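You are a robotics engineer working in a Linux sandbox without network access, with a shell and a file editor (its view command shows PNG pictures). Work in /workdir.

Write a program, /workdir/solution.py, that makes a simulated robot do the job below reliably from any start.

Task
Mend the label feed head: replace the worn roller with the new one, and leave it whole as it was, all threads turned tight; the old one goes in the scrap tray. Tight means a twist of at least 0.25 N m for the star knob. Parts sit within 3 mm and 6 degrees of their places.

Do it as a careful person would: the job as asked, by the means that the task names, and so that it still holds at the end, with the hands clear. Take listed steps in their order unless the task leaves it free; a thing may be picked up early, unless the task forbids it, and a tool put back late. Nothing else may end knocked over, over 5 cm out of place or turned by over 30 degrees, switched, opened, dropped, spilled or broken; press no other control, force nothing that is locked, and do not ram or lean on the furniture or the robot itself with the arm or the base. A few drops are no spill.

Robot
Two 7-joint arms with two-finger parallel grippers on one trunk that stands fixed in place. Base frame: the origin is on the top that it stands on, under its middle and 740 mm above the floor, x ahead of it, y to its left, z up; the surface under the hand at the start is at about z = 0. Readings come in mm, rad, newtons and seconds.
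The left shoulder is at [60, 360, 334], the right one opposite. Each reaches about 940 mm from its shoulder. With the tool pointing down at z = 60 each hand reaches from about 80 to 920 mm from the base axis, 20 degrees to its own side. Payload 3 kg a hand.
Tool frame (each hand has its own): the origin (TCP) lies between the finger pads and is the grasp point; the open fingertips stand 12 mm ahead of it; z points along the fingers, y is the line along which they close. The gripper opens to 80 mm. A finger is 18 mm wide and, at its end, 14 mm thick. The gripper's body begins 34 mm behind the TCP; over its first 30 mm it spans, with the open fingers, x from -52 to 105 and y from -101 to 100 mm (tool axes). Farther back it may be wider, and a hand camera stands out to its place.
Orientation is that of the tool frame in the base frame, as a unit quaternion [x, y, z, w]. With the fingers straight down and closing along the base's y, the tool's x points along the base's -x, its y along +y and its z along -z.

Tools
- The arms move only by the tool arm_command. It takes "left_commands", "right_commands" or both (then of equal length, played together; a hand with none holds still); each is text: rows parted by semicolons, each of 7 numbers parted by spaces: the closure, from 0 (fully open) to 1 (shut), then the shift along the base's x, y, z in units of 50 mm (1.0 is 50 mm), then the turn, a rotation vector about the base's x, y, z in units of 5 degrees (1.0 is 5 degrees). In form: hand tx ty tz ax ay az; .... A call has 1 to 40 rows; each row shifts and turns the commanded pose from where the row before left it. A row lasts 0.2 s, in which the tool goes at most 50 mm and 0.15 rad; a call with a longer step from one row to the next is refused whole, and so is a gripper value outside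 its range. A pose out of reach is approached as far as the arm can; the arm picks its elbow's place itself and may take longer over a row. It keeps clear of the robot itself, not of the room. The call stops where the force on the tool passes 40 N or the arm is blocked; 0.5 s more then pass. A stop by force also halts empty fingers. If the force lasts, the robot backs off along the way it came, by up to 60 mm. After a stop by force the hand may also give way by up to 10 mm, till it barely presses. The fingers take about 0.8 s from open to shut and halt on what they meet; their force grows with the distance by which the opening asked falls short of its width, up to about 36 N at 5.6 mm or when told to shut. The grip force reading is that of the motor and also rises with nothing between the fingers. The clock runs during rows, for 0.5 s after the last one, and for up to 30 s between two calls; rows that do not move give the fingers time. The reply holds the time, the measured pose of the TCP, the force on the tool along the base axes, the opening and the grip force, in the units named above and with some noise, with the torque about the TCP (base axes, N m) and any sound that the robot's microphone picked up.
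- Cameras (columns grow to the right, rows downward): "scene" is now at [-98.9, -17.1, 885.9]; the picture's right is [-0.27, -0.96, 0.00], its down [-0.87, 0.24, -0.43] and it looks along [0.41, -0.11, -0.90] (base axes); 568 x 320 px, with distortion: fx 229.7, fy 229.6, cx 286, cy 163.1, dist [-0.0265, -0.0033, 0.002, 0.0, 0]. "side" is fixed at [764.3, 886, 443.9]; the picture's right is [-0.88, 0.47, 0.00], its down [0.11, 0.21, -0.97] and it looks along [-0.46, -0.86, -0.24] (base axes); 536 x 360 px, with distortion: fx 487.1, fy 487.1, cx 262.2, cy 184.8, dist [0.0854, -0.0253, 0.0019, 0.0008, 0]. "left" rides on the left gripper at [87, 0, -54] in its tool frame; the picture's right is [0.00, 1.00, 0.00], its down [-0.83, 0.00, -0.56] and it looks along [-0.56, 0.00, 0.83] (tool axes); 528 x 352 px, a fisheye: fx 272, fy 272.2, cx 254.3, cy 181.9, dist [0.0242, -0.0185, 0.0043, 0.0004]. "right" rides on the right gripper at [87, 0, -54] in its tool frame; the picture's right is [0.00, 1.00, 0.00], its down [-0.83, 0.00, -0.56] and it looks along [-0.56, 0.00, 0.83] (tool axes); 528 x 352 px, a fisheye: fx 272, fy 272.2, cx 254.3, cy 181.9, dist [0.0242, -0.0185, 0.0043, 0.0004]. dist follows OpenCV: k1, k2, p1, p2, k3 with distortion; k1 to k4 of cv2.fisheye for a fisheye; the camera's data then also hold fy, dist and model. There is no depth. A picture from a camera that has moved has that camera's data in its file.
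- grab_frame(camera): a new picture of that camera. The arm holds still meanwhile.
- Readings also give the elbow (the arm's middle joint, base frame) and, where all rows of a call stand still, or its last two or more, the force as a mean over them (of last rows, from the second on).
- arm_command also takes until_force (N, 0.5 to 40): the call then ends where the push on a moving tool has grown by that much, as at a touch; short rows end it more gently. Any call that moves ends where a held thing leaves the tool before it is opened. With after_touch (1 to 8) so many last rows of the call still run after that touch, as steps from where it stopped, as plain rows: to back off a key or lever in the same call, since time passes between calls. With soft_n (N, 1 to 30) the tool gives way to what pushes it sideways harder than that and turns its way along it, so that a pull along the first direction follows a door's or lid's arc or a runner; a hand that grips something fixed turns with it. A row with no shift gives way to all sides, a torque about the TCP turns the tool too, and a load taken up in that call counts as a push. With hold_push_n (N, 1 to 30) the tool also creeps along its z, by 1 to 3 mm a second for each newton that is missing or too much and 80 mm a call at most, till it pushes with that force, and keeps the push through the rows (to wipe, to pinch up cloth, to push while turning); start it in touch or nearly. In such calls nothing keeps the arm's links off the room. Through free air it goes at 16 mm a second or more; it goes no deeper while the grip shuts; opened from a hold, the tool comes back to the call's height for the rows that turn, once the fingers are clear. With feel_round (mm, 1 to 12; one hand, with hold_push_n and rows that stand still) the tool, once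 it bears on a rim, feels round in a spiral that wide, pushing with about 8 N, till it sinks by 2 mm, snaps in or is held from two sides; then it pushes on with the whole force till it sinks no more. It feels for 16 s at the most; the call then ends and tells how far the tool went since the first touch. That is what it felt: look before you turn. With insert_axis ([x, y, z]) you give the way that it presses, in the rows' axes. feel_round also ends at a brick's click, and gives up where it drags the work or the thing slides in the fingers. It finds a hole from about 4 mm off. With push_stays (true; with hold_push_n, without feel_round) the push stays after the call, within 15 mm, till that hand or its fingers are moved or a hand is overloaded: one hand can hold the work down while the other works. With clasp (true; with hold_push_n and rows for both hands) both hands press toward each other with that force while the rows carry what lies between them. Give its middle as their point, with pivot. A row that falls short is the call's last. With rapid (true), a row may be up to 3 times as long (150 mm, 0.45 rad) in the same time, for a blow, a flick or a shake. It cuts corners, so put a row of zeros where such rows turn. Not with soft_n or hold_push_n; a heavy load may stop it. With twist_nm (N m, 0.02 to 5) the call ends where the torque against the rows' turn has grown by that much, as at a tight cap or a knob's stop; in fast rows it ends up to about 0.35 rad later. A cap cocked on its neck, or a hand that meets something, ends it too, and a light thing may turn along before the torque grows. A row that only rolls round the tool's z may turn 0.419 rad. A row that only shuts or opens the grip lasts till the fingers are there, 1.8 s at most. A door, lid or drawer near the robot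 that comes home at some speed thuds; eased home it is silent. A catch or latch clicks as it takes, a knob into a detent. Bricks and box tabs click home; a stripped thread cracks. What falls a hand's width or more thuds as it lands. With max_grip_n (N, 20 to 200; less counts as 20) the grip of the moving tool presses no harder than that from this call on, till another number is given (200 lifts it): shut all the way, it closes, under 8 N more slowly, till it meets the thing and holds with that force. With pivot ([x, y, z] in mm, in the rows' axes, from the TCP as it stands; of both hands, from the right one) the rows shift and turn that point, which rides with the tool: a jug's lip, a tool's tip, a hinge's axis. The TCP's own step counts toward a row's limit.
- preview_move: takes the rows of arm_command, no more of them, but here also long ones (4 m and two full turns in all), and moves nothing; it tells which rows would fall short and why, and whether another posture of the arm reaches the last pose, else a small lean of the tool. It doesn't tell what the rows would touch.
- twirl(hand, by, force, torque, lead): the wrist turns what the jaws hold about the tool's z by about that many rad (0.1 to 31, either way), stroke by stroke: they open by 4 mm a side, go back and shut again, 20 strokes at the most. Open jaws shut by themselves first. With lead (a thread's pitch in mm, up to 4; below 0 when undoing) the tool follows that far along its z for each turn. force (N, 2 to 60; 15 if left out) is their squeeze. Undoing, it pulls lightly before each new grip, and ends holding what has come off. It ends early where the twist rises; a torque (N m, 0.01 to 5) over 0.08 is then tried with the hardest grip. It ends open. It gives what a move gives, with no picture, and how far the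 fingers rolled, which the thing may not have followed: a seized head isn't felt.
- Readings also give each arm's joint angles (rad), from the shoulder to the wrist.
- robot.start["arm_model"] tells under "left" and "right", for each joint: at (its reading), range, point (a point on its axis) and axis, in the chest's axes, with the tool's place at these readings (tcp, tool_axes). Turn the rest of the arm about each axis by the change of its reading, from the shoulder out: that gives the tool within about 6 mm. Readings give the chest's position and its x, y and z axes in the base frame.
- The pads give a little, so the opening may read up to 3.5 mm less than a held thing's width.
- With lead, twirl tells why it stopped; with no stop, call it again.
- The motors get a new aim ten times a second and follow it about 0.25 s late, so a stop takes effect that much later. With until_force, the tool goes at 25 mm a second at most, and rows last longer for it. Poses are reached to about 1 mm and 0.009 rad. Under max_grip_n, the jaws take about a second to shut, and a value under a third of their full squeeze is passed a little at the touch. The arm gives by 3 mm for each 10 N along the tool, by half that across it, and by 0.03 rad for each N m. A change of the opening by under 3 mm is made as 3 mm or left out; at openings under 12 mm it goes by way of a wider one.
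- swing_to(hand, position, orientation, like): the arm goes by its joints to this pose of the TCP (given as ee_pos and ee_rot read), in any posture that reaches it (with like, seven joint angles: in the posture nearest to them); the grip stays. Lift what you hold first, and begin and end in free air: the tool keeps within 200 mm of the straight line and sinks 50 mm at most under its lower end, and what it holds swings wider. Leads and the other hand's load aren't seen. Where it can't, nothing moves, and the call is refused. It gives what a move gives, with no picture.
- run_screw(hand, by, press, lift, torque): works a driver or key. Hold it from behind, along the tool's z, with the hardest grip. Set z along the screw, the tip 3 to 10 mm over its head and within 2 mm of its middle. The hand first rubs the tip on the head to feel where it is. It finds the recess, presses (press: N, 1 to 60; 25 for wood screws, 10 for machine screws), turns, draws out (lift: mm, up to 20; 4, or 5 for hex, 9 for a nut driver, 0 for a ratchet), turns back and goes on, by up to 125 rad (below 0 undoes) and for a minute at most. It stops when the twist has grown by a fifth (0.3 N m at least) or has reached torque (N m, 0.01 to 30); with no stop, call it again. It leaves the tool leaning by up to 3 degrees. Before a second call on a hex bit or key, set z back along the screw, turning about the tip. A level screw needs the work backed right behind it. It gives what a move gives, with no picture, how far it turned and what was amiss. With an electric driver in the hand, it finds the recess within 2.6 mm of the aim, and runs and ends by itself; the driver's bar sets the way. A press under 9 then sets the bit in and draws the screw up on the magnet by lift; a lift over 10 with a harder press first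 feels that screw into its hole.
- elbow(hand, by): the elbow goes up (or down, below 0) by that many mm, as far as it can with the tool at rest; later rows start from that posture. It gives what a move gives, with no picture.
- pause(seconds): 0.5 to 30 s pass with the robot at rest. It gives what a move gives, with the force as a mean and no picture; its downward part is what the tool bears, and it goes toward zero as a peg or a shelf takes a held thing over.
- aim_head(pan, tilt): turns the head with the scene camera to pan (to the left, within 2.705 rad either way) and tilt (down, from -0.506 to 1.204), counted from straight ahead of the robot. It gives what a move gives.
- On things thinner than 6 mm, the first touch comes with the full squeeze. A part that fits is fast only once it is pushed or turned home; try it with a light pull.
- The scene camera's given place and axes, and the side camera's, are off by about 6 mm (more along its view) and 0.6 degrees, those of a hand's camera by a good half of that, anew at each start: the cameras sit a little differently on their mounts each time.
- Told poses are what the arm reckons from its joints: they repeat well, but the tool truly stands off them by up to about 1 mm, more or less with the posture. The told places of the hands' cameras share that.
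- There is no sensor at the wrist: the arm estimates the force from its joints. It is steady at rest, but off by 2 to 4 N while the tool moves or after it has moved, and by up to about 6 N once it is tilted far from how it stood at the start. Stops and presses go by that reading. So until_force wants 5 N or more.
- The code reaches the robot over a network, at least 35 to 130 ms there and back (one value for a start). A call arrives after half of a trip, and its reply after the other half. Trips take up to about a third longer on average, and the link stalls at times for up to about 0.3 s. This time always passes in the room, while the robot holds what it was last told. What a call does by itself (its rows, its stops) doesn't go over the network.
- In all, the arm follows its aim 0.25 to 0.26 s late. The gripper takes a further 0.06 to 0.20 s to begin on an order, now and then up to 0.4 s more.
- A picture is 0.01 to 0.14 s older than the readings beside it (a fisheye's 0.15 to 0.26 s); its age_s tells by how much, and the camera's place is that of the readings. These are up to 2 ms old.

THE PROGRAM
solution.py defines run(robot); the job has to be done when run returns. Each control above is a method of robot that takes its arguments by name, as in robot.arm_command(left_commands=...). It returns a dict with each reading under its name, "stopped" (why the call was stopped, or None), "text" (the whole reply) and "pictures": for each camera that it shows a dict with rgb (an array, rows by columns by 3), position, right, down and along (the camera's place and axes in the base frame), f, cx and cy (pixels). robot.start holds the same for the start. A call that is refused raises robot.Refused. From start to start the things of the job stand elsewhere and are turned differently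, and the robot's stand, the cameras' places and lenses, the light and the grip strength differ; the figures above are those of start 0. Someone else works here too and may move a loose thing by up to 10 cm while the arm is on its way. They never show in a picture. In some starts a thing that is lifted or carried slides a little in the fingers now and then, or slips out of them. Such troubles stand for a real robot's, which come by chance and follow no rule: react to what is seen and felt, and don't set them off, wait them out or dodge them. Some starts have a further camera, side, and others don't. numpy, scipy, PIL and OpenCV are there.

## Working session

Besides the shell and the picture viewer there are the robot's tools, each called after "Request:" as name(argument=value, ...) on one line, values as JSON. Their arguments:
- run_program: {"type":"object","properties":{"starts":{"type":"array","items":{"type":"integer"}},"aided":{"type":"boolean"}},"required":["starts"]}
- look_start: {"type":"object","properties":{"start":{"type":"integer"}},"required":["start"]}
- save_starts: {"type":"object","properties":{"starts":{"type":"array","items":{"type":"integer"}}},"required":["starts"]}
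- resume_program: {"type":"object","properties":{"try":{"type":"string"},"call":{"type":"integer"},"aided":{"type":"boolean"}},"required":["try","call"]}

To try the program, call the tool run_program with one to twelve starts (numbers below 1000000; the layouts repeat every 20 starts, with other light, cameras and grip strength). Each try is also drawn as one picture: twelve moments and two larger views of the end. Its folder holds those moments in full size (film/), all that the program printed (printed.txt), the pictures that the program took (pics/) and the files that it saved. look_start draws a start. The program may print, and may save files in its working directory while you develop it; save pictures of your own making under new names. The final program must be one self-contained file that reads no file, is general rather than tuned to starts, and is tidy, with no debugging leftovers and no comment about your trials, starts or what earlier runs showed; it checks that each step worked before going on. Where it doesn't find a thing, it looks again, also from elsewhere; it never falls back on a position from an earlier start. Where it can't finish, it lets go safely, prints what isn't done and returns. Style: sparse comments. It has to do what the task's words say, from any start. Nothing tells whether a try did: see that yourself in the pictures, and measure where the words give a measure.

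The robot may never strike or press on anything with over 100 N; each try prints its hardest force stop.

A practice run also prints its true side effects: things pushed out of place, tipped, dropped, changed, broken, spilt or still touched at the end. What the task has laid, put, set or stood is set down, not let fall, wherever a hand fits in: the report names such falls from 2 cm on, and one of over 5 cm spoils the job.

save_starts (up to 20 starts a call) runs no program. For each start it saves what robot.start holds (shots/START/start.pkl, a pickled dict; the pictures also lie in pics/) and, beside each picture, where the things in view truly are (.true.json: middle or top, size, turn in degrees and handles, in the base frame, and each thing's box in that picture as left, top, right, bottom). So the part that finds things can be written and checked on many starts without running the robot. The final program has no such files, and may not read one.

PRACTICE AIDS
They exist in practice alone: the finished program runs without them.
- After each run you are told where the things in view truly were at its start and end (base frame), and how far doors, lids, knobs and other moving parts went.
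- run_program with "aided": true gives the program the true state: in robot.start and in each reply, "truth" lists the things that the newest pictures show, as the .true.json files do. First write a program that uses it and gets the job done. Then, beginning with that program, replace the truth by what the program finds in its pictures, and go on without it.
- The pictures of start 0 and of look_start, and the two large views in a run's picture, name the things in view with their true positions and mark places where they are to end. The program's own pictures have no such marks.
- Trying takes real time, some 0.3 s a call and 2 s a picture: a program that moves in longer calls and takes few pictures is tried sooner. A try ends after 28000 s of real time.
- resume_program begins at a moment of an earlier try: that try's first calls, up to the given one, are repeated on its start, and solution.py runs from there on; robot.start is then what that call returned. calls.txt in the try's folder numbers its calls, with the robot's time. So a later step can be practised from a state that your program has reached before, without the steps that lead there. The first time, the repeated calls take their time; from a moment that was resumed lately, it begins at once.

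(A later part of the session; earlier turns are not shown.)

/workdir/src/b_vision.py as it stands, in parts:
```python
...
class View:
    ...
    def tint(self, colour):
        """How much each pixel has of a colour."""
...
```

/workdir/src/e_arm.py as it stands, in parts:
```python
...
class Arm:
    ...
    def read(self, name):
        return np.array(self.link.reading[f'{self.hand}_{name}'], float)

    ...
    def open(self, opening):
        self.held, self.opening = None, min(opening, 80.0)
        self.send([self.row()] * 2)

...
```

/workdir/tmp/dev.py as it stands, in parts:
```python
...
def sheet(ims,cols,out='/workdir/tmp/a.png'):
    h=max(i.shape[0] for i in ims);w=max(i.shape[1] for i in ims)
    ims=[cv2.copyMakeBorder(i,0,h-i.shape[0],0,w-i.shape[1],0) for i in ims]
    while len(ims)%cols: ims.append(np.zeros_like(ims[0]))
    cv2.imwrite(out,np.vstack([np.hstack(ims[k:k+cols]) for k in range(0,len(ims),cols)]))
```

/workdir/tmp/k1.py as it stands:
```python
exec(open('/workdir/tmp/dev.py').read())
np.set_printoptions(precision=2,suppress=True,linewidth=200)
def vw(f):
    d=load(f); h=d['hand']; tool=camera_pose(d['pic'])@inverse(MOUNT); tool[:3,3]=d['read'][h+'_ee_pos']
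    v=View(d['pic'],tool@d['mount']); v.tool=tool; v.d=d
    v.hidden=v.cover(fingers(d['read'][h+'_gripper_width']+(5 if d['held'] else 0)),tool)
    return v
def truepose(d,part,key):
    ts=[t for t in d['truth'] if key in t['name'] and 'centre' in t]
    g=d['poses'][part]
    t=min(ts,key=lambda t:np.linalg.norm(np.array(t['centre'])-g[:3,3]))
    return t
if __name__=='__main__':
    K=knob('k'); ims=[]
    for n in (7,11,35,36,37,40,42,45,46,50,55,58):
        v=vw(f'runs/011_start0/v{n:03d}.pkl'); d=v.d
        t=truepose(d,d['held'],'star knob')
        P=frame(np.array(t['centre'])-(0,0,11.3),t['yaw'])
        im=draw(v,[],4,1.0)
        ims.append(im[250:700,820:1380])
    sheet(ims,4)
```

```bash
cd /workdir && cat > tmp/w1.py <<'EOF'
exec(open('/workdir/tmp/k1.py').read().split("if __name__")[0])
ims=[]
for f in ('013_start22/v022','013_start23/v027','013_start25/v025','013_start22/v033','013_start22/v036','013_start22/v037'):
    v=vw(f'runs/{f}.pkl')
    ims.append(np.clip(v.rgb[...,::-1],0,255).astype(np.uint8))
    m=np.zeros_like(ims[-1]); b=v.brightness-np.percentile(v.brightness,70)
    m[...,0]=255*(b<-1.0); m[...,1]=255*(b<-0.7); m[...,2]=255*(v.tint('red')>0.5); m[v.hidden>0]=90
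    ims.append(m)
sheet(ims,4)
EOF
python tmp/w1.py
```

```text
(no output)
```

View /workdir/tmp/a.png

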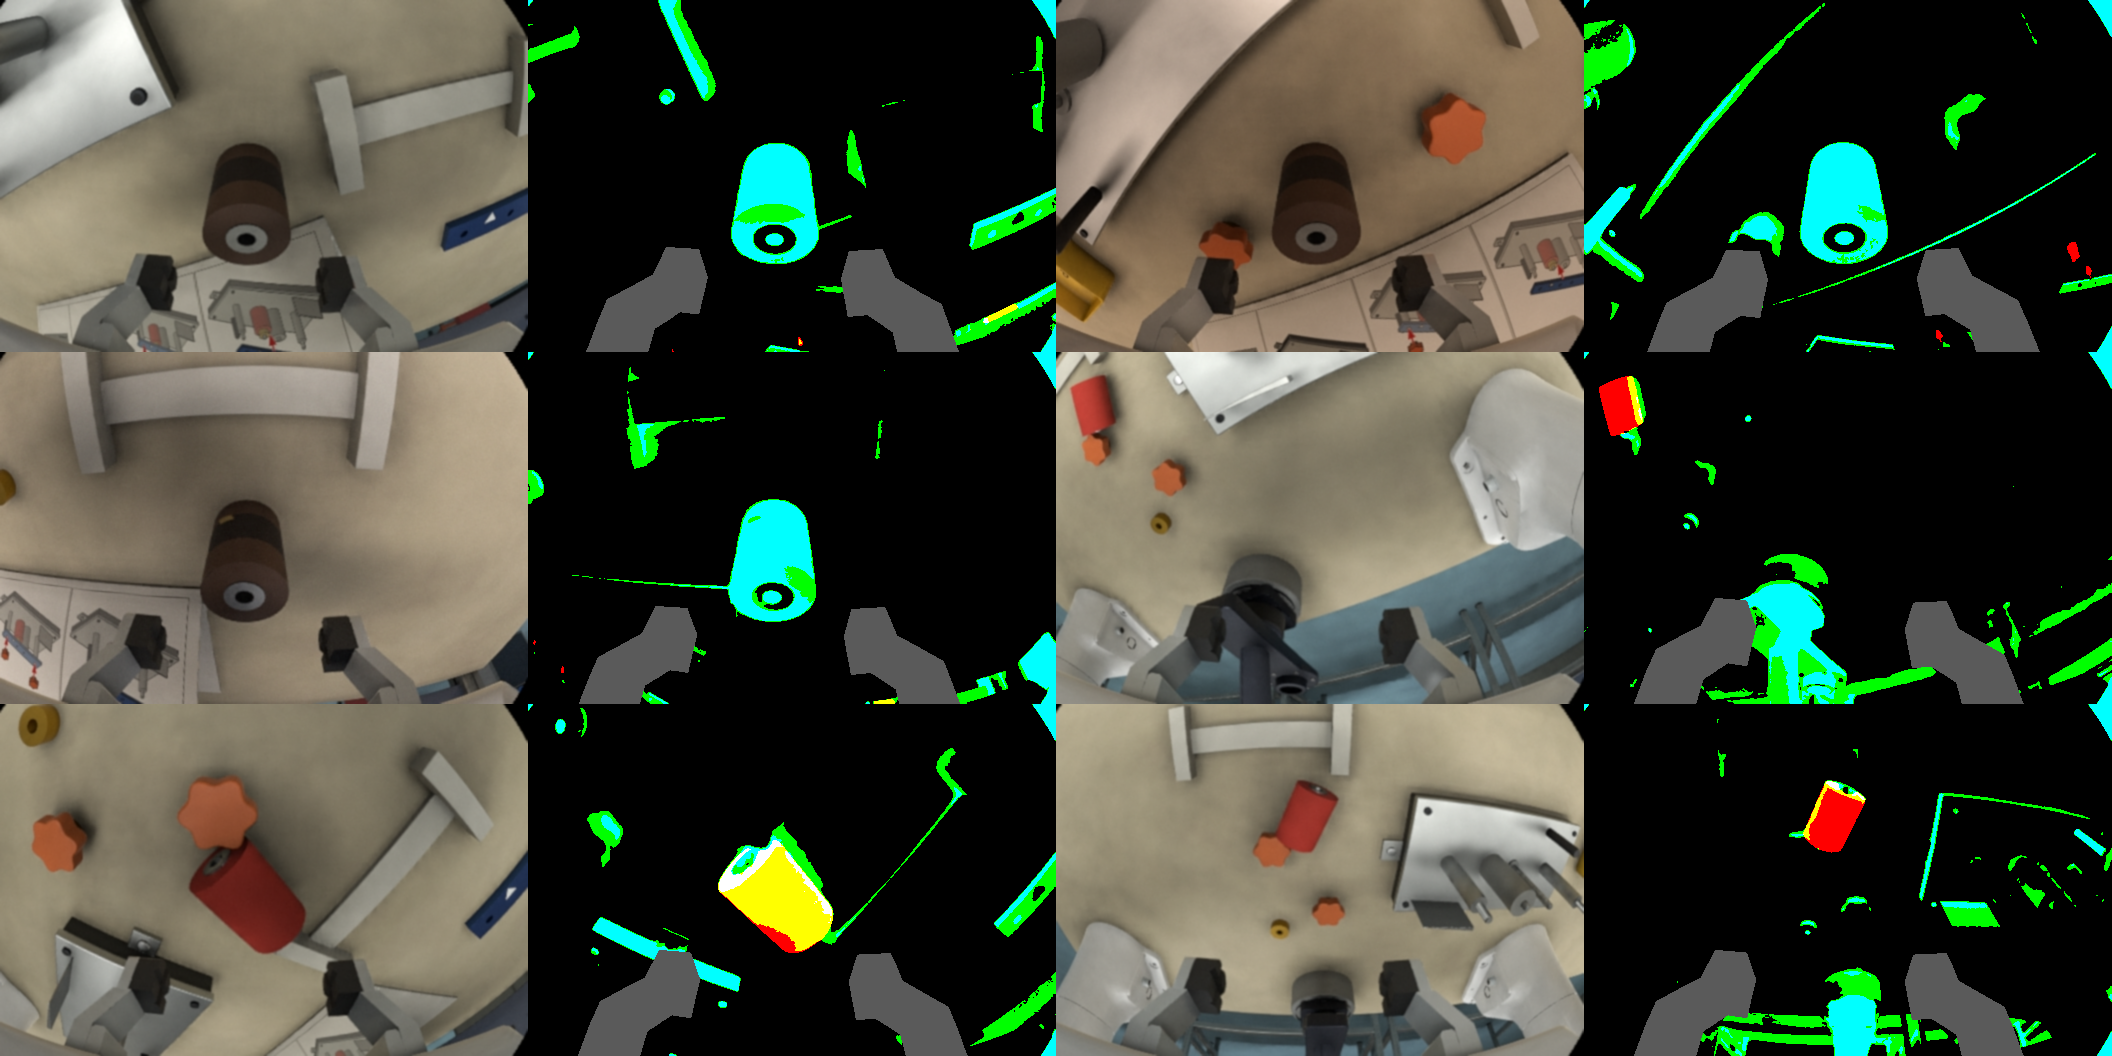

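```bash
cd /workdir && for r in runs/013_*; do n=$(grep -n 'hardest at [3-9][0-9] N' $r/log.txt | head -1 | cut -d: -f1); if [ -n "$n" ]; then echo $r; sed -n "$((n-4)),$((n+2))p" $r/log.txt | cut -c1-260; fi; done
```

```text
runs/013_start22
    travel left  v011 -> [259.9  60.2  49.7] yaw [-89.7  -0.7  -0.1] twist 12
  > set_down left second star knob  t=254.4
    measure_hold  v012 True hold [ 0.5 -0.  -0.4] y119.8 l0.4 at [260.8  60.6  30.1] y30.2 l1.2 | true [261.0, 62.0, 41.0] y30.0 l1 err [-0.1 -1.2  0.4] q [0.77]
      t=255.9 arm_c l n=4  p=[259.7, 59.9, 27.3] w=31.2 F=[-1.1, 0.3, 0.6] Mz=-0.02 
      t=257.2 arm_c l n=5 {'until_force': 6} p=[259.9, 60.0, 20.3] w=31.2 F=[-0.1, -0.1, 0.8] Mz=-0.03 ['stops so far: 1, the hardest at 40 N', 'stopped in row 4 (left hand): the force on the tool passed its limit at 40 N (the readings are from after the stop)
      t=258.2 pause l n=1 {'seconds': 0.5} p=[259.8, 60.0, 20.3] w=31.2 F=[-0.1, -0.2, 0.9] Mz=-0.03 ['stops so far: 1, the hardest at 40 N']
      t=259.4 arm_c l n=2  p=[259.8, 60.0, 20.3] w=51.1 F=[-0.3, -0.1, 1.1] Mz=-0.04 ['stops so far: 1, the hardest at 40 N']
runs/013_start27
    travel right  v014 -> [ 380.  -460.4   42.3] yaw [60.1  0.2  0.5] twist 32
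  > set_down right bridge  t=261.9
    measure_hold  v015 True hold [0.1 0.2 0.8] y179.9 l0.5 at [ 380.3 -461.    30.2] y-120.1 l0.3 | true [380.0, -461.0, 34.0] y-120.0 l0 err [0.3 0.  0.2] q [0.92]
      t=263.5 arm_c r n=4  p=[380.4, -459.8, 19.4] w=31.7 F=[-0.3, 0.7, -1.7] Mz=0.18 
      t=264.7 arm_c r n=5 {'until_force': 6} p=[380.2, -459.9, 12.9] w=31.7 F=[-0.3, 1.8, -0.4] Mz=0.23 ['stops so far: 1, the hardest at 40 N', 'stopped in row 4 (right hand): the force on the tool passed its limit at 40 N (the readings are from after the sto
      t=265.7 pause l n=1 {'seconds': 0.5} p=[329.4, 639.5, 399.8] w=80.0 F=[-0.2, 1.5, -0.1] Mz=-0.08 ['stops so far: 1, the hardest at 40 N']
      t=266.9 arm_c r n=2  p=[380.2, -459.9, 13.0] w=51.5 F=[-0.5, 1.7, 0.9] Mz=0.23 ['stops so far: 1, the hardest at 40 N']
runs/013_start39
    sight right scrap tray v021 [ 300.  -169.    -0.1] y90.0 l0.0 (was [ 294.6 -178.     0. ] y94.0 l0.0) | true [300.0, -170.0, 19.0] y-90.0 l0 err [-0.   1.  -0.1] q [0.88, 0.85, 0.88]
  > set_down right worn roller  t=327.5
    measure_hold  v022 True hold [ 0.9  0.  -0.4] y159.9 l0.2 at [ 294.6 -177.3   78.7] y-115.7 l0.4 | true [295.0, -178.0, 106.0] y-116.0 l0 err [-0.2  0.6  0.7] q [0.95]
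      t=330.0 arm_c r n=7  p=[294.7, -178.8, 61.3] w=39.1 F=[0.5, 0.3, -3.1] Mz=-0.01 
      t=331.3 arm_c r n=5 {'until_force': 6} p=[294.8, -178.4, 54.6] w=39.1 F=[1.8, 0.7, 0.3] Mz=0.05 ['stops so far: 1, the hardest at 48 N', 'stopped in row 4 (right hand): the force on the tool passed its limit at 48 N (the readings are from after the stop)
      t=332.4 pause l n=1 {'seconds': 0.5} p=[330.0, 640.2, 400.1] w=79.9 F=[0.5, 0.6, -0.6] Mz=0.15 ['stops so far: 1, the hardest at 48 N']
      t=334.5 arm_c r n=2  p=[296.0, -178.1, 54.7] w=59.0 F=[1.7, 0.6, -1.8] Mz=0.01 ['stops so far: 1, the hardest at 48 N']
```

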